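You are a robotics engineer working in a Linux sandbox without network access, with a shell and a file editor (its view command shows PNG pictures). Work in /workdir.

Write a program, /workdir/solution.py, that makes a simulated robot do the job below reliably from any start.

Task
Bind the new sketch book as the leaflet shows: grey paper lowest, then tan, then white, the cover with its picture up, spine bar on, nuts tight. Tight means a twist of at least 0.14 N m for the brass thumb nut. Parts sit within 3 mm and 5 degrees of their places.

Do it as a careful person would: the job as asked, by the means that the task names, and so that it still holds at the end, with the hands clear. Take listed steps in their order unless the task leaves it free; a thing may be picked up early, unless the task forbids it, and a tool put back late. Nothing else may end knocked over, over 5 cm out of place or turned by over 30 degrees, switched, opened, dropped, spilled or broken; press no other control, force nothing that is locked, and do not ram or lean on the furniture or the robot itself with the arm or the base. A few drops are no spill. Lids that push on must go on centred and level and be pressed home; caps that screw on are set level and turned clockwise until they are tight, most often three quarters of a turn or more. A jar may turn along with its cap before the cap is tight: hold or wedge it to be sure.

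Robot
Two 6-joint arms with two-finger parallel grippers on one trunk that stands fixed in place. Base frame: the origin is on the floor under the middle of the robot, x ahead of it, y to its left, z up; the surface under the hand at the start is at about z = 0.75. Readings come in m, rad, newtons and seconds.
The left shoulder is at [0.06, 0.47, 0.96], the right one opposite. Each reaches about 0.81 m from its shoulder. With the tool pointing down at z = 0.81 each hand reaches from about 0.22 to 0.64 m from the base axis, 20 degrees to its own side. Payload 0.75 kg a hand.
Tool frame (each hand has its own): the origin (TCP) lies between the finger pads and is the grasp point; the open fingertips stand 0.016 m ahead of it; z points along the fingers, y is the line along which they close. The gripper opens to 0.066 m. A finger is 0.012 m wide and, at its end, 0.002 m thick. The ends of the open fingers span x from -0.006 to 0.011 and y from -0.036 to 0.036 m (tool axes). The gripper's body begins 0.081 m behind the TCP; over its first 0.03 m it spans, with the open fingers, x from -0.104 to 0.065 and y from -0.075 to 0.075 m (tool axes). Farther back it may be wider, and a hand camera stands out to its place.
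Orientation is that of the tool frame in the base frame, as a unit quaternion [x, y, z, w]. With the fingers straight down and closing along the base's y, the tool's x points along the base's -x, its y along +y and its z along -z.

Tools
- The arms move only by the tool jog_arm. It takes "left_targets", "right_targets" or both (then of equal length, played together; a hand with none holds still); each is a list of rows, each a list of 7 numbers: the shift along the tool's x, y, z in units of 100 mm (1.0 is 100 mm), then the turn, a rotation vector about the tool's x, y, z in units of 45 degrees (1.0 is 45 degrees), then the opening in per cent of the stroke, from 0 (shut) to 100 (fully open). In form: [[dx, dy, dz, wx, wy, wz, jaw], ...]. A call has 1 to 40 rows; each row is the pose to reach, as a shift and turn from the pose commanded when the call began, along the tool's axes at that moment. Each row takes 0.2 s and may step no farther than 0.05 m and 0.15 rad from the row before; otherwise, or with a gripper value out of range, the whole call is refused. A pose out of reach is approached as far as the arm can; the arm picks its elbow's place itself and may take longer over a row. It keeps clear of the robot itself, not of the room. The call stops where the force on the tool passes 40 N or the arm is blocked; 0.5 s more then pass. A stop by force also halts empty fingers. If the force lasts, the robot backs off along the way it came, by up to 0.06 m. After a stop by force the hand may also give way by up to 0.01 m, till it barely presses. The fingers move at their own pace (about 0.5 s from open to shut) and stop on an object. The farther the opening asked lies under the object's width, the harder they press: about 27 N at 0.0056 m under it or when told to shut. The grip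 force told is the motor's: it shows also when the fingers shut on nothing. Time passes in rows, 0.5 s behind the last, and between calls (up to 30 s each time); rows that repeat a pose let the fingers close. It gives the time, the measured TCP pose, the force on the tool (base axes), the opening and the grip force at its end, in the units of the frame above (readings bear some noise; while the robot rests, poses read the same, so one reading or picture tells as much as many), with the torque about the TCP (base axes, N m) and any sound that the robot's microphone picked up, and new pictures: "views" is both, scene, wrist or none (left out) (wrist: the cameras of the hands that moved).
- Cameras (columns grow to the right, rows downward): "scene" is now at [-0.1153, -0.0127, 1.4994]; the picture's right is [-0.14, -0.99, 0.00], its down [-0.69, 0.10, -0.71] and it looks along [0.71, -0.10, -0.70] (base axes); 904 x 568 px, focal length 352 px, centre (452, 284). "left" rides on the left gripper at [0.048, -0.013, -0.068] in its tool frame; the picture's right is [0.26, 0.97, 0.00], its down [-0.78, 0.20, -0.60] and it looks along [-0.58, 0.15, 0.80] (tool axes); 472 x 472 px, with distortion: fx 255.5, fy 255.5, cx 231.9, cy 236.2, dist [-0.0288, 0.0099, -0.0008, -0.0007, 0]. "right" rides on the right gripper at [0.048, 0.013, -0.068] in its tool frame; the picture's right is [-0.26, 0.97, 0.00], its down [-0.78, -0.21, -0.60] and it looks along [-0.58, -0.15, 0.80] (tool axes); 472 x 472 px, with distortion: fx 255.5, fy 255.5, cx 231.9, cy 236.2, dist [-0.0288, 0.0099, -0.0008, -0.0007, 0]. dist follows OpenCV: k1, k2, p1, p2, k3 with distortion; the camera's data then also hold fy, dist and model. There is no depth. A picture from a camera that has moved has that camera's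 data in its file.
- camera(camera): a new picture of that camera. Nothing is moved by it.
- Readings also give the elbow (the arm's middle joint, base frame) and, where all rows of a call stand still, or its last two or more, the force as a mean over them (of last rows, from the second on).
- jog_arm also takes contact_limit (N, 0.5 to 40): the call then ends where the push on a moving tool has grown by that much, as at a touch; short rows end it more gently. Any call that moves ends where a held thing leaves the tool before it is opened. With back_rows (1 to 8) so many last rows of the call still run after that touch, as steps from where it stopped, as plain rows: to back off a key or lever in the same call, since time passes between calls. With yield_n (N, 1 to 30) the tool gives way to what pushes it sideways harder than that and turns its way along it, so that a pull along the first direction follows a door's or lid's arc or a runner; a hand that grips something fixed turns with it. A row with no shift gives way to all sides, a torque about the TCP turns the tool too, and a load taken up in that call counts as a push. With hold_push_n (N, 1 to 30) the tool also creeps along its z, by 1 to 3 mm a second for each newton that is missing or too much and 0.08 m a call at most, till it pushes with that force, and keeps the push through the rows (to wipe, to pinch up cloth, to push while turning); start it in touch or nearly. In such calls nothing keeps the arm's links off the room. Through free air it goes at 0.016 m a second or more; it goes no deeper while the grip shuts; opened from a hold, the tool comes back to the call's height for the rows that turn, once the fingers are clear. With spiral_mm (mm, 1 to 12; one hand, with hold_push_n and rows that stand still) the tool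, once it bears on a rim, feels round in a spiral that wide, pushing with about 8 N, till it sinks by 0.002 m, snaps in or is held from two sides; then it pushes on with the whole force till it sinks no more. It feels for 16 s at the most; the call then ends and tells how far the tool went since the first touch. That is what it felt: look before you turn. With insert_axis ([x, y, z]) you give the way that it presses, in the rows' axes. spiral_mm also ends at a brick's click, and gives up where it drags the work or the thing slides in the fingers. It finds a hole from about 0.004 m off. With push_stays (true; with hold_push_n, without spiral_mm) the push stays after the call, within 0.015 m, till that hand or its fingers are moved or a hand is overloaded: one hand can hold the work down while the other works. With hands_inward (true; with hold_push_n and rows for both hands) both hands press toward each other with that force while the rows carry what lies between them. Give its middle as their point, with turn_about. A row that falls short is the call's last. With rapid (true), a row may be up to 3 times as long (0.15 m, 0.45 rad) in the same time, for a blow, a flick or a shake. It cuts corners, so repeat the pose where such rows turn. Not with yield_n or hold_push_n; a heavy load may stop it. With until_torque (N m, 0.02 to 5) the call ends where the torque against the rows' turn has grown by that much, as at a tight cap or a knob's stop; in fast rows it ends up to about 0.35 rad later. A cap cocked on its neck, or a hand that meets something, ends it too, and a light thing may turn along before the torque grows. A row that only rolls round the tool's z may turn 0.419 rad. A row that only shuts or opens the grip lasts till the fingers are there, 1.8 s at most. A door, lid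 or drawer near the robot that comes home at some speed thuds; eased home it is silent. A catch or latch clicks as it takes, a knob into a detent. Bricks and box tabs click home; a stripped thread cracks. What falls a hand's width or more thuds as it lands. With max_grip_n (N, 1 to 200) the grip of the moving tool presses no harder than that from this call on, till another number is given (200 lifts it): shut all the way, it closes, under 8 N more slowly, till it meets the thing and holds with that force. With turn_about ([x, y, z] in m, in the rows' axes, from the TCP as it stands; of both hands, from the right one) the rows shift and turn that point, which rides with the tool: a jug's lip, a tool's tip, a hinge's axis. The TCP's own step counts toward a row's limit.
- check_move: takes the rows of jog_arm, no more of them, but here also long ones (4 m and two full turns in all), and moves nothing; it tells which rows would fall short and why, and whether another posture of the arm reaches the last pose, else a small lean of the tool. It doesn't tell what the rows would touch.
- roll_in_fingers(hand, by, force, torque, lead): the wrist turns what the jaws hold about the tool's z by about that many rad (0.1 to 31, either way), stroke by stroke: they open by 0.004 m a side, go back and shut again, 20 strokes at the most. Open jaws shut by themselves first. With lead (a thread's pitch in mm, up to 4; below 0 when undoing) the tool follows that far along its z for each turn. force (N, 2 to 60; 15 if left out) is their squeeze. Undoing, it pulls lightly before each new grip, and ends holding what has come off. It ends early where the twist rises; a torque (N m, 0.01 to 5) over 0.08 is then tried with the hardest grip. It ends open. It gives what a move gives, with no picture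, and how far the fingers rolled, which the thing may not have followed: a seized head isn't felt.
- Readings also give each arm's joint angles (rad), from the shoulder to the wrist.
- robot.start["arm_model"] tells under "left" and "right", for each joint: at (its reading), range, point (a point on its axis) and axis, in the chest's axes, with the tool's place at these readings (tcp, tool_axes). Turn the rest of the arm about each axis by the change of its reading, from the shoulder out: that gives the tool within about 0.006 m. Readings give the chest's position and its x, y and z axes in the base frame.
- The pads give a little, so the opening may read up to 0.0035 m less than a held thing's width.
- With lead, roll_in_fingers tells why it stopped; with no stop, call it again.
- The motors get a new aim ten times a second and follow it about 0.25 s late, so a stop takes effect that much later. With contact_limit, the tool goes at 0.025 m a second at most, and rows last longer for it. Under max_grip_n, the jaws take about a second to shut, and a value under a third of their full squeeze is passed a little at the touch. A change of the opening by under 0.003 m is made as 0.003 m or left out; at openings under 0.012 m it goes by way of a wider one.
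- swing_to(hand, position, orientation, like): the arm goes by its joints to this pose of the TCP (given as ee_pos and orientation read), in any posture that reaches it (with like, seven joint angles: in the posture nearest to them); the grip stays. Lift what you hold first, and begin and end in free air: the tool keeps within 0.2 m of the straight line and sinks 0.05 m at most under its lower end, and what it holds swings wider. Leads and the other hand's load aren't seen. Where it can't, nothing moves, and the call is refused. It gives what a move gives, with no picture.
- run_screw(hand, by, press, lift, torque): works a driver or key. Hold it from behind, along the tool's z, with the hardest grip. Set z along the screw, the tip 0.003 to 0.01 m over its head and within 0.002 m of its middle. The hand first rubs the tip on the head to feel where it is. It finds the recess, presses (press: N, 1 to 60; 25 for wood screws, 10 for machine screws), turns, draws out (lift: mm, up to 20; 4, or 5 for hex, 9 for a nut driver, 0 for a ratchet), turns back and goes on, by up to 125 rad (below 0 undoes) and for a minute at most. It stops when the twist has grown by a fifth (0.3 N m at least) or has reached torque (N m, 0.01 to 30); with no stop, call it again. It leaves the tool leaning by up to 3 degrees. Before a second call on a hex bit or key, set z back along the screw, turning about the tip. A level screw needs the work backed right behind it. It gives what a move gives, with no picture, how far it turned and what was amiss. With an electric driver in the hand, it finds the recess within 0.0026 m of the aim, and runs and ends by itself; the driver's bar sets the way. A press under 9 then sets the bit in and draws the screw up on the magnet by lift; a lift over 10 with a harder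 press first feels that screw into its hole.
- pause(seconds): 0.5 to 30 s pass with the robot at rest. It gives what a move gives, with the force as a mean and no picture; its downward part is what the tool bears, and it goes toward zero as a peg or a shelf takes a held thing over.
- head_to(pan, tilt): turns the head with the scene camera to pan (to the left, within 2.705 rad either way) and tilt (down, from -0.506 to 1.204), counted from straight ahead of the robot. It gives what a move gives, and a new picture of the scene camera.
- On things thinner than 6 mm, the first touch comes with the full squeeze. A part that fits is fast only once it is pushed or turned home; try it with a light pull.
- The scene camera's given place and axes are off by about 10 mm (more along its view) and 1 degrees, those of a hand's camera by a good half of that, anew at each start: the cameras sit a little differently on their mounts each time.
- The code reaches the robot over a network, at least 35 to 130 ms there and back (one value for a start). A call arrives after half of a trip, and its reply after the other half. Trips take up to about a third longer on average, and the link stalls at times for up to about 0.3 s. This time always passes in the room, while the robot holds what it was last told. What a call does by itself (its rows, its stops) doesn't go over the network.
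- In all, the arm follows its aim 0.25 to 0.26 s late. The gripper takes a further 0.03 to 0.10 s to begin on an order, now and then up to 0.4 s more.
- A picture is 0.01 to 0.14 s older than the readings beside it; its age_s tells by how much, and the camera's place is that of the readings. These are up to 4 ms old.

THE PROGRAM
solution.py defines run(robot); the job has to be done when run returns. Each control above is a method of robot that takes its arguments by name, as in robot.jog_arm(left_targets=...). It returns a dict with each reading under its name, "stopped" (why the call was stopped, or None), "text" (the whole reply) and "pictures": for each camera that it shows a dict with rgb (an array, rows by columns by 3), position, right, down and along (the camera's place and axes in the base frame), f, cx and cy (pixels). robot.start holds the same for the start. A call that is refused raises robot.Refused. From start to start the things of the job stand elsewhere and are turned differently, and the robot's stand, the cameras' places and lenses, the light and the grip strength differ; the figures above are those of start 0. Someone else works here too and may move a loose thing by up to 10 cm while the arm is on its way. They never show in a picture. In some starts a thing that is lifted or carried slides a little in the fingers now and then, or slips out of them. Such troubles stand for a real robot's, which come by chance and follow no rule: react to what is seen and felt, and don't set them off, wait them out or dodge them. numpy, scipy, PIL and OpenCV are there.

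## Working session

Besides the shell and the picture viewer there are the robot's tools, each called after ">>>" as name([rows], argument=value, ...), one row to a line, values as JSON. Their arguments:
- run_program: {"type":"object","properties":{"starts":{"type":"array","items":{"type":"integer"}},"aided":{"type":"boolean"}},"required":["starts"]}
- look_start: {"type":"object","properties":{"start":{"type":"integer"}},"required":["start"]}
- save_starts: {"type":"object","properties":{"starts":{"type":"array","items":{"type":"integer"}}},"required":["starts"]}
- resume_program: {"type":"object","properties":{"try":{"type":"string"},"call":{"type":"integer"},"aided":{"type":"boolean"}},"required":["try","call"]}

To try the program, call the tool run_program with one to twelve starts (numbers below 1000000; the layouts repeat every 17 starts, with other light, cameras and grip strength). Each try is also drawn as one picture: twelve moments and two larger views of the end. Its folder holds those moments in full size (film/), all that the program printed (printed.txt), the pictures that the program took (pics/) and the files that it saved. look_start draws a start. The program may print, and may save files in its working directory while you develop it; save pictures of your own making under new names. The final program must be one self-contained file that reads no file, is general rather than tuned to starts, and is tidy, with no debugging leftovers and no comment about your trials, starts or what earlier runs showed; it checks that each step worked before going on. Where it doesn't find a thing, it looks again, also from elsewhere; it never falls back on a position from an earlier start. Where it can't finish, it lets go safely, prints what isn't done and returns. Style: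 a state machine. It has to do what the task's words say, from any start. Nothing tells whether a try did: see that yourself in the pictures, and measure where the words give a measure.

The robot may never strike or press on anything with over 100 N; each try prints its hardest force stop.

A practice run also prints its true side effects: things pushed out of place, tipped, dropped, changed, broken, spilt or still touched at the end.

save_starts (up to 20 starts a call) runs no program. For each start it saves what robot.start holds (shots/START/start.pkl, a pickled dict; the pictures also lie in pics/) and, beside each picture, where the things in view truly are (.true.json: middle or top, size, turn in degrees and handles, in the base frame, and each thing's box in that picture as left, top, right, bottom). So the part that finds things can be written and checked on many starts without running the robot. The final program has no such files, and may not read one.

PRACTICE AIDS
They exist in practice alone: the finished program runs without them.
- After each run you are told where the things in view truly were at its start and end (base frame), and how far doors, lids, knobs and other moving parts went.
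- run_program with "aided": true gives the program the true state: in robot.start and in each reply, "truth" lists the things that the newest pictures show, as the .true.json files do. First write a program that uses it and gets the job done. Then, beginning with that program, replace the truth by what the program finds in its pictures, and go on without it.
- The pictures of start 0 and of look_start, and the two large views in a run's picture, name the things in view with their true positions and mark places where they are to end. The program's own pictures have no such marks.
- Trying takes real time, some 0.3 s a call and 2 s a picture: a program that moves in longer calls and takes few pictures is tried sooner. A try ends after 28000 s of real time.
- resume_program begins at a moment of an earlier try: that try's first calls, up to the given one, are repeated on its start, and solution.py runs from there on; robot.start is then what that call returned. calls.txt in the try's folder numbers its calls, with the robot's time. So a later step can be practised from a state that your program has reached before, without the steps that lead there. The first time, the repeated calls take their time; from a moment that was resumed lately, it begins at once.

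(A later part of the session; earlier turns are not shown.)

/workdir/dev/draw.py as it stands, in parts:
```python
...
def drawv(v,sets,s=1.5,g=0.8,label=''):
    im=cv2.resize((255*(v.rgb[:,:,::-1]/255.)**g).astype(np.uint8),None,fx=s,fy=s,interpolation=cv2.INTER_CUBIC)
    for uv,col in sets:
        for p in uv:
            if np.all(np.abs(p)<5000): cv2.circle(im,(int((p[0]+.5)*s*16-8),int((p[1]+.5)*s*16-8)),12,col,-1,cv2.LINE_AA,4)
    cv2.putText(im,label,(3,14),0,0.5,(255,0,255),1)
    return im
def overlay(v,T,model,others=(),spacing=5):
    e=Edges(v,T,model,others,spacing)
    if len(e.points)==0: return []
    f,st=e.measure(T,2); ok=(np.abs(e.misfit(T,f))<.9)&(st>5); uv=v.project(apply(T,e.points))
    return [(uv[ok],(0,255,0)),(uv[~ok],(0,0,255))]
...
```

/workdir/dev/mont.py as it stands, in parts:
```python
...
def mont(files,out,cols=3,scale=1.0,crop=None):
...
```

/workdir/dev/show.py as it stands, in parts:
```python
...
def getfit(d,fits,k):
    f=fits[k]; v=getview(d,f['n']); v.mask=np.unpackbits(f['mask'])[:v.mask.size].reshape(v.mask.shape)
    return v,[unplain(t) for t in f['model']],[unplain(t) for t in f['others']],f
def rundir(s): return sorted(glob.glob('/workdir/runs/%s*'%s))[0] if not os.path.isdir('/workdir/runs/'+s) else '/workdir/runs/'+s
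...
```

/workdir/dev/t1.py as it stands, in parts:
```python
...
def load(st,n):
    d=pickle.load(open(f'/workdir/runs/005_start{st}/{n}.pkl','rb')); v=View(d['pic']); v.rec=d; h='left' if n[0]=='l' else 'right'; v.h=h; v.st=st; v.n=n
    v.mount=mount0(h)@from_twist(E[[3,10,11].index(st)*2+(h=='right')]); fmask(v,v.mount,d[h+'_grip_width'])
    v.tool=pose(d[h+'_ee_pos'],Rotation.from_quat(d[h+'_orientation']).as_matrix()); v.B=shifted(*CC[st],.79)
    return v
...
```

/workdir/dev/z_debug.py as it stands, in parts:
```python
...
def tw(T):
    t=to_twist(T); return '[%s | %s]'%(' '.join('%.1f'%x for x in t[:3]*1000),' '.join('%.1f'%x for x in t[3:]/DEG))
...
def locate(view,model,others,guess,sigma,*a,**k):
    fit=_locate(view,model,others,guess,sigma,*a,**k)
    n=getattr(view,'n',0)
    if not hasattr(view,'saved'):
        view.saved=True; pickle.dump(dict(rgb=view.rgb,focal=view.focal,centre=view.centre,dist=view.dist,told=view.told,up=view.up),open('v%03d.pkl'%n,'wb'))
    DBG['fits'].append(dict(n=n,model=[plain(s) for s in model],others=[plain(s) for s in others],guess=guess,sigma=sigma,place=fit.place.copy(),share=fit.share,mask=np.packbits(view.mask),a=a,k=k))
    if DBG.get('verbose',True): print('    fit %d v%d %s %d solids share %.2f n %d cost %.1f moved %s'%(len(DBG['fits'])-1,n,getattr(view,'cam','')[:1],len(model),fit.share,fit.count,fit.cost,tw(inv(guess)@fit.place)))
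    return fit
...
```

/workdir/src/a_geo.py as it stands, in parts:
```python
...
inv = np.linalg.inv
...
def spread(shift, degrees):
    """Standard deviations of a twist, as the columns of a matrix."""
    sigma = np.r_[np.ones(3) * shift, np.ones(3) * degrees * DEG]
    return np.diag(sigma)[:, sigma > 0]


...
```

```bash
cd /workdir && cat src/d_model.py src/e_hand.py
```

```text
# ------------------------------------------------------------------ the kit
# The board's frame: origin on the board's top under the middle of the jig,
# x away from the robot, y towards the posts, z up.

WOOD, BEECH, WALNUT = (165, 148, 112), (160, 122, 88), (120, 82, 65)
DARK, BRASS, RUBBER = (50, 50, 56), (150, 115, 30), (45, 45, 45)

TABLE_Z, BACK_Z, WALL_Z, TIP_Z = -0.012, 0.027, 0.0315, 0.060
POST_X, POST_Y, POST_R, HOLE_R = (-0.047, 0.0, 0.047), 0.081, 0.0024, 0.0033
RACK_X, RACK_Z, SLOTS_Y = -0.010, 0.005, (-0.205, -0.250, -0.2935, -0.340)

BOARD = [
    block((-0.170, 0.350), (-0.385, 0.315), (TABLE_Z, 0), WOOD),
    block((-0.0762, 0.0762), (-0.0494, 0.1033), (0, 0.024), BEECH),
    block((-0.0763, 0.0763), (0.0955, 0.1037), (0.024, WALL_Z), BEECH),
    *(block((s * 0.0685, s * 0.0763), (-0.048, 0.1037), (0.024, WALL_Z), BEECH) for s in (-1, 1)),
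    *(block((x - 0.005, x + 0.005), (0.150, 0.200), (0, 0.010), BEECH) for x in (-0.034, 0.014)),
]
SURROUNDINGS = [
    block((-0.20, 0.60), (-1.2, 0.6), (-0.04, TABLE_Z), (155, 162, 165)),
    Solid(shifted(0.155, -0.035) @ turned(Y, 23.5) @ shifted(0.001, 0, 0.145), (0.002, 0.42, 0.29), (195, 195, 198)),
    *(block((x - 0.0067, x + 0.0067), (-0.3535, -0.1915), (0, 0.031), WALNUT) for x in (-0.0335, 0.0135)),
    # the jig's inner faces lie in shadow
    block((-0.0684, 0.0684), (0.0952, 0.0954), (0.024, WALL_Z), DARK),
    *(block((s * 0.0682, s * 0.0684), (-0.048, 0.0954), (0.024, WALL_Z), DARK) for s in (-1, 1)),
    block((-0.0684, 0.0684), (-0.048, 0.0954), (0.024, 0.0242), DARK),
]
BACK_COVER = block((-0.0675, 0.0675), (-0.095, 0.095), (0.024, BACK_Z), DARK)


def posts(low, high):
    return [Solid(shifted(x, POST_Y, (low + high) / 2), (2 * POST_R, 2 * POST_R, high - low), BRASS, True)
            for x in POST_X]


@dataclass
class Part:
    """A flat part with three holes. Its frame: origin under the middle hole, z up, x along the holes."""
    name: str
    size: tuple
    colour: tuple
    hole_y: float              # of the holes, from the part's middle

    @property
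    def solid(self):
        holes = tuple((x, self.hole_y, HOLE_R) for x in POST_X)
        return Solid(shifted(0, -self.hole_y, self.size[2] / 2), self.size, self.colour, holes=holes)

    def in_rack(self, slot_y):
        above_foot = self.size[1] / 2 - self.hole_y
        return shifted(RACK_X, slot_y - self.size[2] / 2, RACK_Z + above_foot) @ turned(X, -90)


GREY = Part("grey paper", (0.131, 0.186, 0.005), (130, 132, 140), 0.079)
TAN = Part("tan paper", (0.131, 0.186, 0.005), (170, 138, 88), 0.079)
WHITE = Part("white paper", (0.131, 0.186, 0.005), (195, 195, 193), 0.079)
COVER = Part("front cover", (0.135, 0.190, 0.003), DARK, 0.081)
BAR = Part("spine bar", (0.135, 0.024, 0.008), WALNUT, 0.0)
PLATES = (GREY, TAN, WHITE, COVER)


class Finger:
    """One finger in the tool's frame, as a convex solid with three edges that show well."""
    CORNERS = np.array([[0.0092, 0, 0.016], [-0.0006, 0, 0.016], [-0.0189, 0.0049, -0.035],
                        [0.0092, 0.002, 0.016], [0.0149, 0.0139, -0.012], [0.0200, 0.0246, -0.037],
                        [0.0200, 0.0051, -0.037], [-0.0189, 0.0246, -0.035]])
    round, colour = False, RUBBER

    def __init__(self, corners):
        self.corners = corners

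    @classmethod
    def pair(cls, width):
        return [cls((cls.CORNERS + [0, width / 2, 0]) * [1, side, 1]) for side in (-1, 1)]

    def at(self, T):
        return Finger(apply(T, self.corners))

    def hit(self, rays):
        planes = ConvexHull(self.corners).equations
        towards = rays @ planes[:, :3].T + 1e-12
        reach = -planes[:, 3] / towards
        depth = np.where(towards < 0, reach, 0).max(1)
        depth[depth > np.where(towards > 0, reach, np.inf).min(1)] = np.inf
        return depth, np.zeros_like(rays)

    def outline(self, eye, step=0.0005):
        points, ways = [], []
        for a, b in self.corners[[[0, 1], [1, 2], [3, 4]]]:
            s = np.arange(2 * step, norm(b - a) - 2 * step, step)
            points.append(a + s[:, None] * unit(b - a))
            ways.append(np.tile(unit(b - a) * step, (len(s), 1)))
        return np.vstack(points), np.vstack(ways), np.zeros(sum(map(len, points)), bool)


# ------------------------------------------------------------------ the arms

UPPER_ARM, FOREARM, WRIST = np.array([0.05955, 0, 0.3]), 0.3, 0.1998
LOW = np.array([-3.0, -1.78, 0.06, -3.0, -1.80, -3.0])
HIGH = np.array([3.0, 1.20, 3.05, 3.0, 2.15, 3.0])
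STROKE = 0.066
DOWN = turned(Y, 180)


class Trouble(Exception):
    """A step didn't work."""


def forward(q):
    """The tool's pose from the shoulder."""
    upper = rot(Z * q[0]) @ rot(Y * q[1])
    fore = upper @ rot(Y * q[2])
    R = fore @ rot(Z * q[3]) @ rot(Y * q[4]) @ rot(Z * q[5])
    return pose(upper @ UPPER_ARM + fore[:, 2] * FOREARM + R[:, 2] * WRIST, R)


def backward(T, near):
    """The joint angles for a pose from the shoulder, elbow up, or None."""
    w = T[:3, 3] - T[:3, 2] * WRIST
    upper, kink = norm(UPPER_ARM), math.atan2(UPPER_ARM[0], UPPER_ARM[2])
    cosine = (w @ w - upper ** 2 - FOREARM ** 2) / (2 * upper * FOREARM)
    if abs(cosine) > 0.995:
        return None
    bend = math.acos(cosine)
    waist = math.atan2(w[1], w[0])
    lift = (math.atan2(norm(w[:2]), w[2]) - kink
            - math.atan2(FOREARM * math.sin(bend), upper + FOREARM * cosine))
    M = (rot(Z * waist) @ rot(Y * (lift + bend + kink))).T @ T[:3, :3]
    both = [np.array([waist, lift, bend + kink, math.atan2(s * M[1, 2], s * M[0, 2]),
                      s * math.acos(np.clip(M[2, 2], -1, 1)), math.atan2(s * M[2, 1], -s * M[2, 0])])
            for s in (1, -1)]
    return min(both, key=lambda q: np.abs(q - near).sum())


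def loads(q):
    """Lever arms of the arm's weight at the shoulder, the elbow and the wrist."""
    wrist = forward(q)[:2, 2] @ [math.cos(q[0]), math.sin(q[0])]
    elbow = 0.3 * math.sin(q[1] + q[2]) + 0.06 * wrist
    return np.array([0.474 * math.sin(q[1] + 0.196) + elbow, elbow, wrist])


def dead_band(q):
    """By how much a resting joint's command exceeds its reading: the middle and half the width."""
    shoulder, elbow, _ = loads(q)
    return (np.array([0, -0.037 * shoulder - 0.003, -0.017 * elbow, 0, 0, 0]),
            np.array([0.003, 0.005 + 0.024 * abs(shoulder), 0.004 + 0.012 * abs(elbow), 0.003, 0.004, 0.003]))


def between(A, B, step, turn):
    """Poses along the straight way from A to B, without A."""
    twist = to_twist(inv(A) @ B)
    n = max(1, math.ceil(max(norm(twist[:3]) / step, norm(twist[3:]) / turn)))
    return [A @ from_twist(twist * k / n) for k in range(1, n + 1)]


class Link:
    """The robot with its newest readings."""

    def __init__(self, robot):
        self.robot, self.now = robot, dict(robot.start)

    def call(self, name, **arguments):
        try:
            reply = getattr(self.robot, name)(**arguments)
        except self.robot.Refused as refusal:
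            raise Trouble(f"{name} was refused: {refusal}")
        self.now.update(reply)
        return reply

    def view(self, camera):
        return View(self.call("camera", camera=camera)["pictures"][camera])


class Hand:
    """One arm. It is moved in the board's frame and learns its own errors from its camera.

    The errors are a Kalman filter's state: the joints' offsets, their sag, the
    board's place and the camera's seat.
    """
    JOINTS, SAG, BOARD, SEAT = slice(0, 6), slice(6, 9), slice(9, 15), slice(15, 21)

    def __init__(self, link, side):
        self.link, self.side = link, side
        s = 1 if side == "left" else -1
        self.signs = np.array([-s, 1, 1, -s, 1, -s])
        self.shoulder = shifted(0.06, 0.47 * s, 0.96)
        along, right = np.array([-0.5764, 0.153 * s, 0.8027]), np.array([0.2562 * s, 0.9666, 0])
        self.seat = pose((0.0476, -0.0127 * s, -0.068), upright(np.c_[right, np.cross(along, right), along]))
        self.board = np.eye(4)
        self.errors = np.zeros(21)
        self.doubt = np.diag(np.r_[np.array([0.5, 0.7, 0.7, 1.2, 1.2, 3.5, 0.5, 0.5, 0.3]) * DEG,
                                   0.015, 0.015, 0.003, np.array([0.15, 0.15, 1.2]) * DEG,
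                                   0.004, 0.004, 0.006, np.full(3, 0.35 * DEG)] ** 2)
        self.forget_command()
        self.jaw = min(100.0, self.width / STROKE * 100)

    # ---- where it is

    @property
    def angles(self):
        return np.array(self.link.now[self.side + "_joint angles"])[[0, 1, 3, 4, 5, 6]] * self.signs

    @property
    def width(self):
        return self.link.now[self.side + "_grip_width"]

    def bent(self, q, errors):
        return errors[self.JOINTS] + np.insert(errors[self.SAG] * loads(q), [0, 2, 3], 0)

    def root(self, errors):
        return inv(self.board @ from_twist(errors[self.BOARD])) @ self.shoulder

    def tool_at(self, q, errors):
        return self.root(errors) @ forward(q + self.bent(q, errors))

    @property
    def tool(self):
        return self.tool_at(self.angles, self.errors)

    @property
    def mount(self):
        return self.seat @ from_twist(self.errors[self.SEAT])

    @property
    def camera(self):
        return self.tool @ self.mount

    def solve(self, T, near):
        """The readings at which the tool truly has the pose T, or None."""
        q = backward(inv(self.root(self.errors)) @ T, near)
        if q is None:
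            return None
        q = q - self.bent(q, self.errors)
        return q if (q > LOW).all() and (q < HIGH).all() else None

    def reaches(self, T):
        return self.solve(T, np.array([0, 0, 1.5, 0, 1.5, 0])) is not None

    # ---- what it sees

    def look(self):
        view = self.link.view(self.side)
        view.up = self.camera[2, :3]
        for finger in placed(inv(self.mount), Finger.pair(self.width)):
            corners = finger.corners[:, :2] / np.maximum(finger.corners[:, 2:], 0.004) * view.focal + view.centre
            tip = corners[:2].mean(0)
            outline = np.vstack([corners, tip + 4 * (corners[[2, 5]] - tip)])
            cv2.fillConvexPoly(view.mask, cv2.convexHull(outline.astype(np.int32)), 1)
        view.mask = cv2.dilate(view.mask, np.ones((9, 9), np.uint8))
        return view

    def _slopes(self, predict):
        T = predict(self.errors)
        return T, np.array([to_twist(inv(T) @ predict(self.errors + 1e-5 * e)) / 1e-5 for e in np.eye(21)]).T

    def _learn(self, view, model, others, predict, samples, least):
        """Locates a model whose pose in the camera's frame depends on the errors, and updates these."""
        guess, J = self._slopes(predict)
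        sigma = np.linalg.cholesky(2 * J @ self.doubt @ J.T + np.diag([0.0007] * 3 + [0.1 * DEG] * 3) ** 2)
        fit = locate(view, model, others, guess, sigma, samples)
        if fit.share < least or fit.count < 40:
            return False
        before = self.errors.copy()
        for _ in range(2):
            T, J = self._slopes(predict)
            doubt = inv(inv(self.doubt) + J.T @ fit.information @ J)
            miss = to_twist(inv(T) @ fit.place) + J @ (self.errors - before)
            self.errors = before + doubt @ J.T @ fit.information @ miss
        self.doubt = doubt
        return True

    def learn_seat(self, view, scenery):
        """Finds the camera's seat from the fingers' edges."""
        mask, view.mask = view.mask, np.zeros_like(view.mask)
        found = self._learn(view, Finger.pair(self.width), placed(inv(self.camera), scenery),
                            lambda errors: inv(self.seat @ from_twist(errors[self.SEAT])), 3000, 0.6)
        view.mask = mask
        return found

    def learn_place(self, view, model, scenery, samples=600):
        """Finds the hand's true pose from a picture of things whose place on the board is known."""
        q = self.angles
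        return self._learn(view, model, placed(inv(self.camera), scenery), lambda errors: inv(
            self.tool_at(q, errors) @ self.seat @ from_twist(errors[self.SEAT])), samples, 0.4)

    def find(self, view, model, scenery, guess, sigma, samples=600, spacing=5):
        """Locates a thing near a guess; the fit's pose is in the board's frame."""
        back = inv(self.camera)
        fit = locate(view, model, placed(back, scenery), back @ guess, sigma, samples, spacing)
        fit.place = self.camera @ fit.place
        return fit

    # ---- how it moves

    def play(self, commands, **options):
        """Sends joint commands as rows. Returns why the move was stopped, or None."""
        path = [self.command]
        for q in commands:
            for n in itertools.count(1):
                leg = np.linspace(path[-1], q, n + 1)
                steps = np.array([to_twist(inv(forward(a)) @ forward(b)) for a, b in zip(leg, leg[1:])])
                if max(norm(steps[:, :3], axis=1).max() / 0.045, norm(steps[:, 3:], axis=1).max() / 0.135,
                       np.abs(leg[1] - leg[0]).max() / 0.2) <= 1:
                    break
            path += list(leg[1:])
        for first in range(1, len(path), 40):
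            chunk, back = path[first:first + 40], inv(forward(self.command))
            rows = [[*map(float, to_twist(back @ forward(q)) * np.repeat([10, 4 / math.pi], 3)), float(self.jaw)]
                    for q in chunk]
            stopped = self.link.call("jog_arm", **{self.side + "_targets": rows}, **options)["stopped"]
            self.doubt[self.JOINTS, self.JOINTS] += np.diag(np.minimum(np.abs(chunk[-1] - self.command), 0.1) * 0.02) ** 2
            self.command = chunk[-1]
            if stopped:
                self.forget_command()
                return stopped
        return None

    def forget_command(self):
        """Reckons the robot's command anew from the readings, after the robot has changed it by itself."""
        self.command = self.angles + dead_band(self.angles)[0]
        self.long_moves = 0
        self.slack = np.zeros((2, 6))      # what each joint needs beyond its dead band, going down and going up

    def drive(self, path, **options):
        """Goes through joint angles, with each command set beyond the joint's friction."""
        travel = np.ptp([self.angles, *path], axis=0)
        self.slack *= np.exp(-travel / 0.3)
        commands, last, lead, way = [], self.angles, self.command - self.angles, np.zeros(6, int)
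        for q in path:
            moves = np.abs(q - last) > 0.0014
            way = np.where(moves, np.sign(q - last), way).astype(int)
            middle, half = dead_band(q)
            lead = np.where(way == 0, lead, middle + way * half + np.where(way > 0, *self.slack[::-1]))
            last = np.where(moves, q, last)
            commands.append(last + lead)
        stopped = self.play(commands, **options)
        if stopped:
            return stopped
        short = (last - self.angles) * (way != 0)
        if np.abs(short).max() > 0.1:
            self.forget_command()
        elif travel.max() > 0.15:
            self.long_moves += 1
            drift = short * max(0.15, 1 / (self.long_moves + 0.3))
            self.command, short = self.command - drift, short - drift
        self.slack = np.clip(self.slack + short * np.where([way < 0, way > 0], 0.8, 0.3), -0.015, 0.015)
        return None

    def plan(self, poses, step):
        path, here = [self.angles], self.tool
        for goal in poses:
            for T in between(here, goal, step, step * 3.3):
                path.append(self.solve(T, path[-1]))
                if path[-1] is None:
                    raise Trouble(f"the {self.side} hand can't reach {np.round(T[:3, 3], 3)}")
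            here = goal
        return path[1:]

    def move(self, *poses, step=0.035, opening=None, **options):
        """Moves the tool along straight lines through poses."""
        if opening is not None:
            self.jaw = min(100.0, opening / STROKE * 100)
        stopped = self.drive(self.plan(poses, step), **options)
        if stopped:
            raise Trouble(f"the {self.side} arm was stopped: {stopped}")

    def settle(self, T, within=0.001, tries=3):
        """Corrects the pose until the tool is at T."""
        for _ in range(tries):
            miss = to_twist(inv(self.tool) @ T)
            if norm(miss[:3]) < within and norm(miss[3:]) < 8 * within:
                return
            self.move(T, step=0.01)

    def grip(self, opening, rows=3, **options):
        self.jaw = min(100.0, opening / STROKE * 100)
        self.play([self.command] * rows, **options)
```

```bash
cd /workdir && cat src/g_job.py dev/z_debug.py dev/x2.py dev/show.py dev/lib.py dev/draw.py
```

```text
# ------------------------------------------------------------------ the job

TABLE_HEIGHT = 0.75
WATCH = shifted(0.005, 0.085, 0.14) @ turned(Z, -90) @ turned(Y, -15) @ DOWN
WRIST_UP = np.array([0.8, 0, 2.5, 1.0, -0.6, -0.6])     # the right arm's posture with a plate
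WRIST_DOWN = np.array([0, 0, 1.5, 0, 1.5, 0])
THREAD_TILT = 9


def level(T, z=None):
    """A pose without its lean."""
    return shifted(T[0, 3], T[1, 3], T[2, 3] if z is None else z) @ turned(Z, heading(T))


def lean(T):
    return math.acos(np.clip(T[2, 2], -1, 1)) / DEG


class Job:
    """The state machine. Each state is a method that returns the next one."""

    def __init__(self, robot):
        self.link = Link(robot)
        self.left, self.right = Hand(self.link, "left"), Hand(self.link, "right")
        self.book = np.eye(4)      # the back cover's pose
        self.rack = {}             # plates that stand in the rack: name -> pose
        self.stack = []            # parts on the posts, lowest first
        self.held = None           # the tool's pose in the frame of what it holds

    # ---- what is where

    @property
    def part(self):
        return (*PLATES, BAR)[len(self.stack)]

    @property
    def stack_z(self):
        return BACK_Z + sum(part.size[2] for part in self.stack)

    def book_solids(self):
        solids, z = [BACK_COVER], BACK_Z
        for part in self.stack:
            solids.append(part.solid.at(shifted(0, POST_Y, z)))
            z += part.size[2]
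        return solids

    def tips(self):
        return posts(max(self.stack_z, TIP_Z - 0.012), TIP_Z - 0.0005)

    def rack_solids(self, but=None):
        return [part.solid.at(self.rack[part.name]) for part in PLATES if part.name in self.rack and part is not but]

    def loose(self, but=None):
        return placed(self.book, self.book_solids() + posts(BACK_Z, TIP_Z - 0.001)) + self.rack_solids(but)

    def scenery(self, but=None):
        return BOARD + SURROUNDINGS + self.loose(but)

    def bearings(self, hand, samples=600, extra=()):
        """A picture from the hand, which also corrects the hand's idea of where it is."""
        view = hand.look()
        view.placed = hand.learn_place(view, BOARD + placed(self.book, self.book_solids()[-2:] + self.tips()),
                                       SURROUNDINGS + self.loose() + list(extra), samples)
        return view

    def find_book(self, hand, view, extra=()):
        """Measures the book's pose by its top, then the posts' by themselves."""
        others = BOARD + SURROUNDINGS + self.rack_solids() + list(extra)
        fit = hand.find(view, self.book_solids() + self.tips(), others, self.book,
                        spread([0.001, 0.003, 0.0005], [0.2, 0.2, 0.5]))
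        if fit.share < 0.4:
            raise Trouble("the book isn't seen on the jig")
        tips = hand.find(view, self.tips(), others + placed(fit.place, self.book_solids()), fit.place,
                         adjoint(shifted(0, POST_Y)) @ spread([0.0004, 0.0004, 0], [0, 0, 0.3]), 0, 3)
        self.book = tips.place if tips.share > 0.4 else fit.place

    # ---- states

    def survey(self):
        for hand, side in ((self.left, 1), (self.right, -1)):
            up = hand.tool
            up[2, 3] = max(up[2, 3], 1.06)
            hand.move(up, shifted(0.32, 0.58 * side, 1.06) @ DOWN, opening=STROKE)
        self.link.call("head_to", pan=0.0, tilt=0.9)
        view = self.link.view("scene")
        guess = inv(view.told) @ shifted(0.475, 0, TABLE_HEIGHT - TABLE_Z)
        fit = locate(view, BOARD + [BACK_COVER], placed(guess, SURROUNDINGS), guess,
                     spread([0.05, 0.07, 0.01], [1, 1, 4]), 8000, 3)
        seen = view.told @ fit.place
        p = view.told[:3, 3] + rot(np.cross(seen[:3, 2], Z)) @ (seen[:3, 3] - view.told[:3, 3])
        board = level(pose(p, seen[:3, :3]), TABLE_HEIGHT - TABLE_Z)
        self.rack = {part.name: part.in_rack(y) for part, y in zip((WHITE, GREY, COVER, TAN), SLOTS_Y)}
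        for hand in (self.left, self.right):
            hand.board = board
            hand.learn_seat(hand.look(), [block((-2, 2), (-2, 2), (-0.1, TABLE_Z), (150, 150, 150))])
        for hand, T in ((self.right, shifted(-0.14, -0.14, 0.28) @ turned(Y, -15)),
                        (self.right, shifted(-0.12, -0.12, 0.28) @ turned(Z, 50) @ turned(Y, -10)),
                        (self.right, shifted(-0.14, -0.27, 0.28)),
                        (self.left, shifted(-0.06, 0.12, 0.24)),
                        (self.left, shifted(-0.02, 0.11, 0.17) @ turned(Z, -40))):
            hand.move(T @ DOWN)
            self.bearings(hand, 4000)
        self.left.move(WATCH)
        self.left.settle(WATCH, 0.003)
        self.bearings(self.left)
        return self.take_plate

    def take_plate(self):
        hand, part = self.right, self.part
        width, length, thickness = part.size
        way = rot(Z * -65 * DEG) @ Y
        hold = pose((0.010 - width / 2, 0.017 - part.hole_y - length / 2, thickness / 2), np.c_[np.cross(Z, way), Z, way])
        before = self.rack[part.name] @ hold @ shifted(z=-0.05)
        hand.jaw = 45
        hand.drive([hand.solve(shifted(z=0.09) @ before, WRIST_UP)])
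        hand.move(before)
        hand.settle(before, 0.003)
        fit = hand.find(hand.look(), [part.solid], self.scenery(but=part), self.rack[part.name],
                        spread([0.002, 0.002, 0.002], [1, 0.7, 0.7]))
        if fit.share < 0.4:
            raise Trouble(f"the {part.name} isn't seen in the rack")
        grasp = fit.place @ hold
        hand.move(grasp, step=0.015)
        hand.settle(grasp, 0.002)
        hand.grip(0)
        if not thickness - 0.003 < hand.width < thickness + 0.002:
            raise Trouble(f"the {part.name} isn't between the fingers")
        self.held = inv(fit.place) @ hand.tool
        del self.rack[part.name]
        hand.move(shifted(z=0.04) @ grasp, step=0.01)
        hand.move(shifted(z=0.215) @ grasp, step=0.025)
        return self.carry_plate

    def watch_plate(self, sigma, samples=600):
        """The held plate's pose as the left hand's camera sees it."""
        hand = self.right
        fingers = placed(hand.tool, Finger.pair(hand.width))
        fit = self.left.find(self.left.look(), [self.part.solid], self.scenery() + fingers,
                             hand.tool @ inv(self.held), sigma, samples)
        if fit.share < 0.45:
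            raise Trouble(f"the {self.part.name} isn't seen in the hand")
        self.held = inv(fit.place) @ hand.tool
        return fit.place

    def carry_plate(self):
        self.find_book(self.left, self.bearings(self.left))
        self.right.move(shifted(-0.01, -0.12, 0.23) @ turned(X, -70) @ self.held,
                        shifted(0, 0, 0.11) @ turned(X, -40) @ self.held, step=0.025)
        about_fingers = adjoint(pose(self.held[:3, 3]))
        self.watch_plate(about_fingers @ spread(0.003, [2.5, 2.5, 8]), 4000)
        self.right.move(shifted(0, 0.05, 0.085) @ turned(X, -15) @ self.held, step=0.015)
        return self.thread_plate

    def thread_plate(self):
        hand = self.right

        def over_posts(z):
            return self.book @ shifted(0, POST_Y, TIP_Z + z) @ turned(X, -THREAD_TILT)

        aim = 0.007
        for _ in range(14):
            T = self.watch_plate(spread(0.002, 1))
            holes = apply(inv(self.book) @ T, [[x, 0, 0] for x in POST_X]) - [[x, POST_Y, TIP_Z] for x in POST_X]
            miss, high = norm(holes[:, :2], axis=1).max(), holes[:, 2].max()
            say('holes', (holes * 1000).round(1).tolist(), 'tilt', round(lean(T), 1))
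            if high < -0.005:
                return self.release_plate
            if miss < 0.0012 or (miss < 0.002 and high > 0.004):
                aim = max(min(aim, high) - 0.004, -0.009)
            hand.move(over_posts(aim) @ self.held, step=0.01)
        raise Trouble(f"the {self.part.name} doesn't go onto the posts")

    def release_plate(self):
        hand, part = self.right, self.part
        hand.grip(np.clip(2 * (hand.tool[2, 3] - self.stack_z - 0.016), 0.02, STROKE), rows=4)
        self.left.look().rgb
        out = shifted(x=-0.04, z=0.003) @ hand.tool
        hand.move(out, step=0.008)
        hand.move(shifted(-0.01, 0, 0.05) @ out, shifted(-0.01, 0, 0.22) @ out @ turned(Z, -45))
        seat = self.book @ shifted(0, POST_Y, self.stack_z)
        fit = self.left.find(self.left.look(), [part.solid], self.scenery(), seat, spread([0.001, 0.002, 0.004], [2, 2, 1]))
        say('seated', tw(inv(seat) @ fit.place))
        self.stack.append(part)
        self.held = None
        return self.take_plate if self.part is not BAR else None


import pickle,time,os
np.set_printoptions(precision=4,suppress=True,linewidth=170)
def tw(T):
    t=to_twist(T); return '[%s | %s]'%(' '.join('%.1f'%x for x in t[:3]*1000),' '.join('%.1f'%x for x in t[3:]/DEG))
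DBG=dict(n=0,fits=[],link=None,moves=[])
_view=Link.view
def view_(self,camera):
    v=_view(self,camera); DBG['n']+=1; v.n=DBG['n']; v.cam=camera; DBG['link']=self
    pickle.dump(dict(rgb=v.rgb,focal=v.focal,centre=v.centre,dist=v.dist,told=v.told,up=v.up),open('v%03d.pkl'%v.n,'wb')); return v
Link.view=view_
_call=Link.call
def call_(self,name,**kw):
    DBG['calls']=DBG.get('calls',0)+1
    r=_call(self,name,**kw)
    if r.get('stopped'): print('   STOPPED',name,r['stopped'])
    if name in('roll_in_fingers',) or 'hold_push_n' in kw or 'until_torque' in kw: print('   TEXT',' | '.join(l for l in r['text'].split('\n') if not l.startswith(('left_','right_','chest','head','time')))[:600])
    if 'sound' in r['text'] or 'heard' in r['text']: print('   SOUND',[l for l in r['text'].split('\n') if 'sound' in l or 'heard' in l])
    return r
Link.call=call_
_locate=locate
def plain(s): return (s.corners,) if isinstance(s,Finger) else (s.place,s.size,s.colour,s.round,s.holes)
def locate(view,model,others,guess,sigma,*a,**k):
    fit=_locate(view,model,others,guess,sigma,*a,**k)
    n=getattr(view,'n',0)
    if not hasattr(view,'saved'):
        view.saved=True; pickle.dump(dict(rgb=view.rgb,focal=view.focal,centre=view.centre,dist=view.dist,told=view.told,up=view.up),open('v%03d.pkl'%n,'wb'))
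    DBG['fits'].append(dict(n=n,model=[plain(s) for s in model],others=[plain(s) for s in others],guess=guess,sigma=sigma,place=fit.place.copy(),share=fit.share,mask=np.packbits(view.mask),a=a,k=k))
    if DBG.get('verbose',True): print('    fit %d v%d %s %d solids share %.2f n %d cost %.1f moved %s'%(len(DBG['fits'])-1,n,getattr(view,'cam','')[:1],len(model),fit.share,fit.count,fit.cost,tw(inv(guess)@fit.place)))
    return fit
_play=Hand.play
def play_(self,commands,**o):
    q0,c0=self.angles,self.command.copy(); r=_play(self,commands,**o)
    DBG['moves'].append(dict(side=self.side,q0=q0,c0=c0,q=self.angles,c=self.command.copy(),n=len(commands),t=self.link.now['time_s'],w=self.width)); return r
Hand.play=play_
def dump():
    pickle.dump(DBG['fits'],open('fits.pkl','wb')); pickle.dump(DBG['moves'],open('moves.pkl','wb'))
def say(*a): print('[%d %.0fs]'%(DBG.get('calls',0),DBG['link'].now['time_s'] if DBG['link'] else 0),*a)

def state_of(job):
    return dict(book=job.book,rack=job.rack,stack=[p.name for p in job.stack],held=job.held,hands={h.side:dict(board=h.board,errors=h.errors,doubt=h.doubt,command=h.command,jaw=h.jaw) for h in(job.left,job.right)},extra={k:v for k,v in job.__dict__.items() if k not in('link','left','right','book','rack','stack','held')})
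def restore(job,s):
    job.book,job.rack,job.held=s['book'],s['rack'],s['held']; job.stack=[p for p in(*PLATES,BAR) if p.name in s['stack']]
    job.__dict__.update(s['extra'])
    for h in(job.left,job.right): h.__dict__.update(s['hands'][h.side])
def save_state(job,name):
    pickle.dump((state_of(job),name),open('state%03d.pkl'%DBG.get('calls',0),'wb'))
def run(robot):
    job=Job(robot); DBG['link']=job.link; state=job.survey
    try:
        while state:
            say('==',state.__name__); save_state(job,state.__name__); state=state()
        save_state(job,'end')
    finally: dump()
# show.py run cols scale fit-numbers (a-b ranges) ; vN shows the raw view
exec(open('/workdir/dev/lib.py').read())
def unplain(t): return Finger(t[0]) if len(t)==1 else Solid(*t)
def getview(d,n):
    p=pickle.load(open('%s/v%03d.pkl'%(d,n),'rb')); v=View.__new__(View); v.__dict__.update(p); v._blurred={}; v.mask=np.zeros(v.rgb.shape[:2],np.uint8); return v
def getfit(d,fits,k):
    f=fits[k]; v=getview(d,f['n']); v.mask=np.unpackbits(f['mask'])[:v.mask.size].reshape(v.mask.shape)
    return v,[unplain(t) for t in f['model']],[unplain(t) for t in f['others']],f
def rundir(s): return sorted(glob.glob('/workdir/runs/%s*'%s))[0] if not os.path.isdir('/workdir/runs/'+s) else '/workdir/runs/'+s
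if __name__=='__main__':
    d=rundir(sys.argv[1]); fits=pickle.load(open(d+'/fits.pkl','rb')); ims=[]; s=float(sys.argv[3]); crop=None
    for a in sys.argv[4:]:
        if a[0]=='c': crop=[int(int(x)*s) for x in a[1:].split(',')]; continue
        raw=a[0]=='v'; a=a.lstrip('v'); lo,hi=(a.split('-')*2)[:2]
        for k in range(int(lo),int(hi)+1):
            if raw: im=drawv(getview(d,k),[],s); lab='v%d'%k
            else: v,m,o,f=getfit(d,fits,k); im=drawv(v,overlay(v,f['place'],m,o),s); lab='%d v%d %.2f'%(k,f['n'],f['share'])
            if crop: im=im[crop[1]:crop[3],crop[0]:crop[2]].copy()
            cv2.putText(im,lab,(3,14),0,0.5,(255,0,255),1); ims.append(im)
    mont(ims,'/workdir/v/a.png',int(sys.argv[2]))
import sys,pickle,json,time,glob,os
sys.path.insert(0,'/workdir/dev')
from mont import mont
for f_ in sorted(glob.glob('/workdir/src/[a-y]_*.py')): exec(compile(open(f_).read(),f_,'exec'))
exec(open('/workdir/dev/draw.py').read())
np.set_printoptions(precision=4,suppress=True,linewidth=170)
def drawv(v,sets,s=1.5,g=0.8,label=''):
    im=cv2.resize((255*(v.rgb[:,:,::-1]/255.)**g).astype(np.uint8),None,fx=s,fy=s,interpolation=cv2.INTER_CUBIC)
    for uv,col in sets:
        for p in uv:
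            if np.all(np.abs(p)<5000): cv2.circle(im,(int((p[0]+.5)*s*16-8),int((p[1]+.5)*s*16-8)),12,col,-1,cv2.LINE_AA,4)
    cv2.putText(im,label,(3,14),0,0.5,(255,0,255),1)
    return im
def overlay(v,T,model,others=(),spacing=5):
    e=Edges(v,T,model,others,spacing)
    if len(e.points)==0: return []
    f,st=e.measure(T,2); ok=(np.abs(e.misfit(T,f))<.9)&(st>5); uv=v.project(apply(T,e.points))
    return [(uv[ok],(0,255,0)),(uv[~ok],(0,0,255))]
def tw(T):
    t=to_twist(T); return '[%s mm %s deg]'%(' '.join('%.1f'%x for x in t[:3]*1000),' '.join('%.1f'%x for x in t[3:]/DEG))
```

```bash
cd /workdir && cat runs/009_start3/printed.txt | tail -70; ls runs/009_start3; cat runs/009_start3/calls.txt | tail -20
```

```text
[0 0s] == survey
    fit 0 v1 s 8 solids share 0.67 n 116 cost 2.7 moved [6.6 53.4 -13.9 | -0.4 0.0 0.4]
    fit 1 v2 l 2 solids share 1.00 n 118 cost 1.9 moved [4.0 -0.6 -5.9 | 0.0 0.3 0.4]
    fit 2 v3 r 2 solids share 1.00 n 117 cost 2.7 moved [10.3 1.3 -3.4 | 0.3 -0.0 0.0]
    fit 3 v4 r 11 solids share 0.76 n 183 cost 1.7 moved [-12.2 -12.5 -6.7 | -2.8 -0.2 3.7]
    fit 4 v5 r 11 solids share 0.78 n 205 cost 0.5 moved [0.4 -0.2 0.5 | -0.1 0.1 -0.0]
    fit 5 v6 r 11 solids share 0.85 n 166 cost 0.6 moved [-1.5 1.3 0.7 | 0.1 -0.1 0.2]
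    fit 6 v7 l 11 solids share 0.70 n 352 cost 0.6 moved [-12.2 -6.7 2.0 | -1.0 0.6 -0.5]
    fit 7 v8 l 11 solids share 0.66 n 237 cost 2.2 moved [1.3 0.1 -0.7 | 0.2 -0.1 0.1]
    fit 8 v9 l 11 solids share 0.82 n 257 cost 2.8 moved [0.4 1.0 -0.8 | 0.4 -0.0 0.1]
[18 28s] == take_plate
    fit 9 v10 r 1 solids share 1.00 n 81 cost 0.2 moved [0.1 0.2 0.4 | 0.0 0.1 0.2]
[27 44s] == carry_plate
    fit 10 v11 l 11 solids share 0.83 n 295 cost 2.8 moved [-0.3 -0.8 0.3 | -0.1 0.0 -0.1]
    fit 11 v11 l 4 solids share 0.76 n 93 cost 0.4 moved [-0.2 -0.4 0.1 | -0.1 0.0 -0.1]
    fit 12 v11 l 3 solids share 0.69 n 93 cost 0.0 moved [0.0 -0.0 -0.0 | 0.0 0.0 0.0]
    fit 13 v12 l 1 solids share 0.76 n 107 cost 0.6 moved [-7.4 1.3 -2.4 | -0.2 0.3 2.6]
[31 52s] == thread_plate
    fit 14 v13 l 1 solids share 0.95 n 154 cost 0.7 moved [1.4 -0.3 0.1 | 0.0 0.3 -0.1]
[32 52s] holes [[1.2, -30.2, 22.4], [1.2, -30.0, 22.3], [1.2, -29.8, 22.2]] tilt 15.3
    fit 15 v14 l 1 solids share 0.96 n 214 cost 0.2 moved [-0.4 -0.4 -0.6 | -0.1 -0.1 -0.0]
[34 54s] holes [[-1.1, -1.4, 6.4], [-1.1, -1.4, 6.5], [-1.1, -1.4, 6.7]] tilt 9.1
    fit 16 v15 l 1 solids share 0.96 n 211 cost 0.9 moved [1.0 -0.5 1.5 | 0.1 -0.0 -0.0]
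[36 55s] holes [[1.7, -2.0, 3.1], [1.7, -2.1, 3.2], [1.7, -2.3, 3.2]] tilt 9.2
    fit 17 v16 l 1 solids share 0.95 n 214 cost 3.1 moved [-1.9 1.4 -2.5 | -0.2 0.2 0.2]
[38 56s] holes [[-0.8, 1.3, 0.8], [-0.8, 1.3, 0.5], [-0.8, 1.3, 0.3]] tilt 9.2
    fit 18 v17 l 1 solids share 0.96 n 208 cost 3.7 moved [2.2 -2.4 2.0 | 0.1 -0.2 -0.4]
[40 57s] holes [[1.1, -2.4, 2.2], [1.1, -2.7, 2.1], [1.1, -2.9, 2.0]] tilt 9.2
    fit 19 v18 l 1 solids share 0.95 n 210 cost 0.6 moved [-0.9 1.3 -0.3 | 0.1 -0.0 0.1]
[42 58s] holes [[2.1, -1.2, 4.2], [2.1, -1.5, 4.4], [2.1, -1.8, 4.7]] tilt 9.0
    fit 20 v19 l 1 solids share 0.96 n 218 cost 0.2 moved [-0.6 0.3 -0.3 | -0.0 0.1 0.1]
[44 59s] holes [[-0.7, 1.2, 3.4], [-0.7, 1.5, 3.6], [-0.7, 1.8, 3.8]] tilt 9.1
    fit 21 v20 l 1 solids share 0.96 n 217 cost 0.6 moved [1.1 -0.9 -0.5 | -0.1 -0.0 -0.1]
[46 60s] holes [[-0.4, 1.5, 3.4], [-0.4, 1.7, 3.5], [-0.4, 2.0, 3.7]] tilt 9.1
    fit 22 v21 l 1 solids share 0.95 n 211 cost 0.1 moved [-0.2 -0.1 0.5 | 0.0 0.0 -0.2]
[48 61s] holes [[0.5, -0.1, -0.3], [0.5, -0.4, -0.7], [0.5, -0.7, -1.1]] tilt 9.4
    fit 23 v22 l 1 solids share 0.90 n 197 cost 0.1 moved [0.3 0.3 0.5 | 0.0 -0.1 0.0]
[50 63s] holes [[1.5, 0.6, -5.0], [1.5, 0.4, -5.0], [1.5, 0.2, -4.9]] tilt 9.3
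    fit 24 v23 l 1 solids share 0.90 n 196 cost 0.1 moved [-0.4 -0.2 0.4 | -0.1 0.1 0.0]
[52 64s] holes [[0.3, -0.2, -6.1], [0.3, -0.0, -6.2], [0.3, 0.1, -6.2]] tilt 9.4
[52 64s] == release_plate
    fit 25 v25 l 1 solids share 0.90 n 135 cost 1.4 moved [-1.0 -0.9 -0.2 | 0.1 -0.0 -0.5]
[57 70s] seated [-1.0 -0.9 -0.2 | 0.1 -0.0 -0.5]
[57 70s] == take_plate
    fit 26 v26 r 1 solids share 0.97 n 76 cost 0.2 moved [0.1 -0.1 0.6 | 0.0 0.1 0.1]
[65 81s] == carry_plate
    fit 27 v27 l 12 solids share 0.68 n 306 cost 2.6 moved [-0.6 0.1 0.2 | 0.0 -0.0 -0.2]
    fit 28 v27 l 5 solids share 0.79 n 215 cost 8.6 moved [-1.3 -0.3 0.4 | -0.0 0.5 -0.3]
    fit 29 v27 l 3 solids share 0.82 n 112 cost 0.7 moved [0.1 0.1 0.0 | -0.0 -0.0 -0.1]
    fit 30 v28 l 1 solids share 0.30 n 39 cost 21.8 moved [-11.6 15.0 -3.2 | -0.6 -0.6 2.4]
Traceback (most recent call last):
  File "solution.py", line 953, in run
    say('==',state.__name__); save_state(job,state.__name__); state=state()
                                                                    ~~~~~^^
  File "solution.py", line 866, in carry_plate
    self.watch_plate(about_fingers @ spread(0.003, [2.5, 2.5, 8]), 4000)
    ~~~~~~~~~~~~~~~~^^^^^^^^^^^^^^^^^^^^^^^^^^^^^^^^^^^^^^^^^^^^^^^^^^^^
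  File "solution.py", line 857, in watch_plate
    raise Trouble(f"the {self.part.name} isn't seen in the hand")
<run_path>.Trouble: the tan paper isn't seen in the hand
calls.txt
film
film.png
fits.pkl
moves.pkl
pics
printed.txt
solution.py
state000.pkl
state018.pkl
state027.pkl
state031.pkl
state052.pkl
state057.pkl
state065.pkl
v001.pkl
v002.pkl
v003.pkl
v004.pkl
v005.pkl
v006.pkl
v007.pkl
v008.pkl
v009.pkl
v010.pkl
v011.pkl
v012.pkl
v013.pkl
v014.pkl
v015.pkl
v016.pkl
v017.pkl
v018.pkl
v019.pkl
v020.pkl
v021.pkl
v022.pkl
v023.pkl
v025.pkl
v026.pkl
v027.pkl
v028.pkl
49 62.6 s jog_arm
50 62.7 s camera
51 63.7 s jog_arm
52 63.8 s camera
53 65.8 s jog_arm
54 65.9 s camera
55 67.7 s jog_arm
56 70.1 s jog_arm
57 70.2 s camera
58 72.4 s jog_arm
59 73.6 s jog_arm
60 73.7 s camera
61 75.2 s jog_arm
62 76.1 s jog_arm
63 77.5 s jog_arm
64 79.1 s jog_arm
65 81.3 s jog_arm
66 81.5 s camera
67 86.3 s jog_arm
68 86.5 s camera
```

View /workdir/start0/pics/000_scene.png

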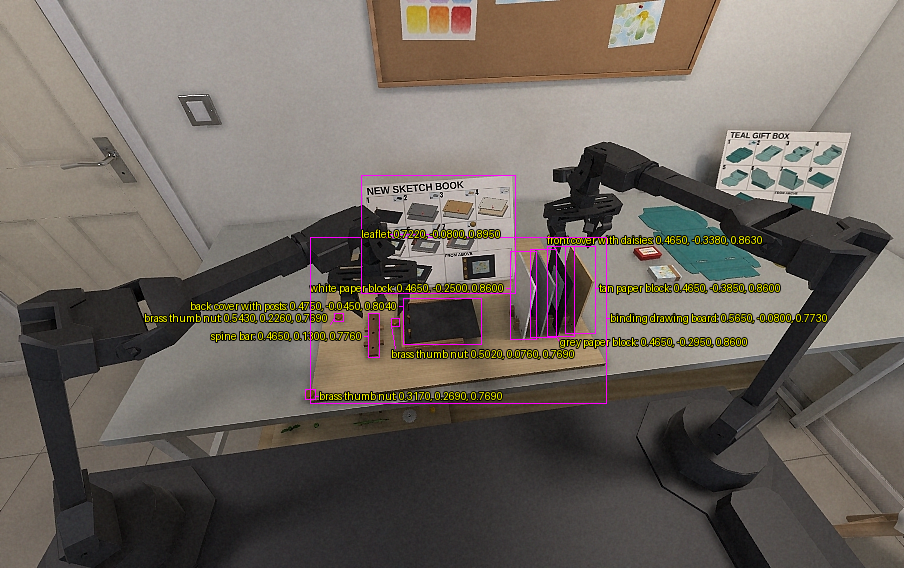

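```bash
cd /workdir && cat > dev/t6.py <<'E'
import sys; sys.argv=['x']
exec(open('/workdir/dev/show.py').read().split("if __name__")[0])
d=rundir('009'); fits=pickle.load(open(d+'/fits.pkl','rb'))
v,m,o,f=getfit(d,fits,30)
ims=[drawv(v,overlay(v,f['guess'],m,o),1.5)]
for sig,n in ((f['sigma'],8000),(np.c_[f['sigma'],spread([0.008,0.008,0],0)],8000),(np.c_[f['sigma'],spread([0.012,0.012,0],0)],12000)):
    t=time.time()
    S=np.linalg.cholesky(sig@sig.T)
    fit=locate(v,m,o,f['guess'],S,n); print(fit.share,fit.count,fit.cost,tw(inv(f['guess'])@fit.place),time.time()-t)
ims.append(drawv(v,overlay(v,fit.place,m,o),1.5))
mont(ims,'/workdir/v/a.png',2)
E
python dev/t6.py
```

```text
0.43850424947655975 75 27.131128003910383 [-5.7 11.6 -20.3 mm -6.8 -0.1 0.1 deg] 0.32637596130371094
0.9089282081329897 119 5.741505675328826 [-11.5 15.9 -0.6 mm 0.1 0.4 -0.3 deg] 0.2724792957305908
0.9103276019112355 118 2.7745685785098875 [-11.5 15.9 -0.5 mm 0.2 0.4 -0.3 deg] 0.40201401710510254
```

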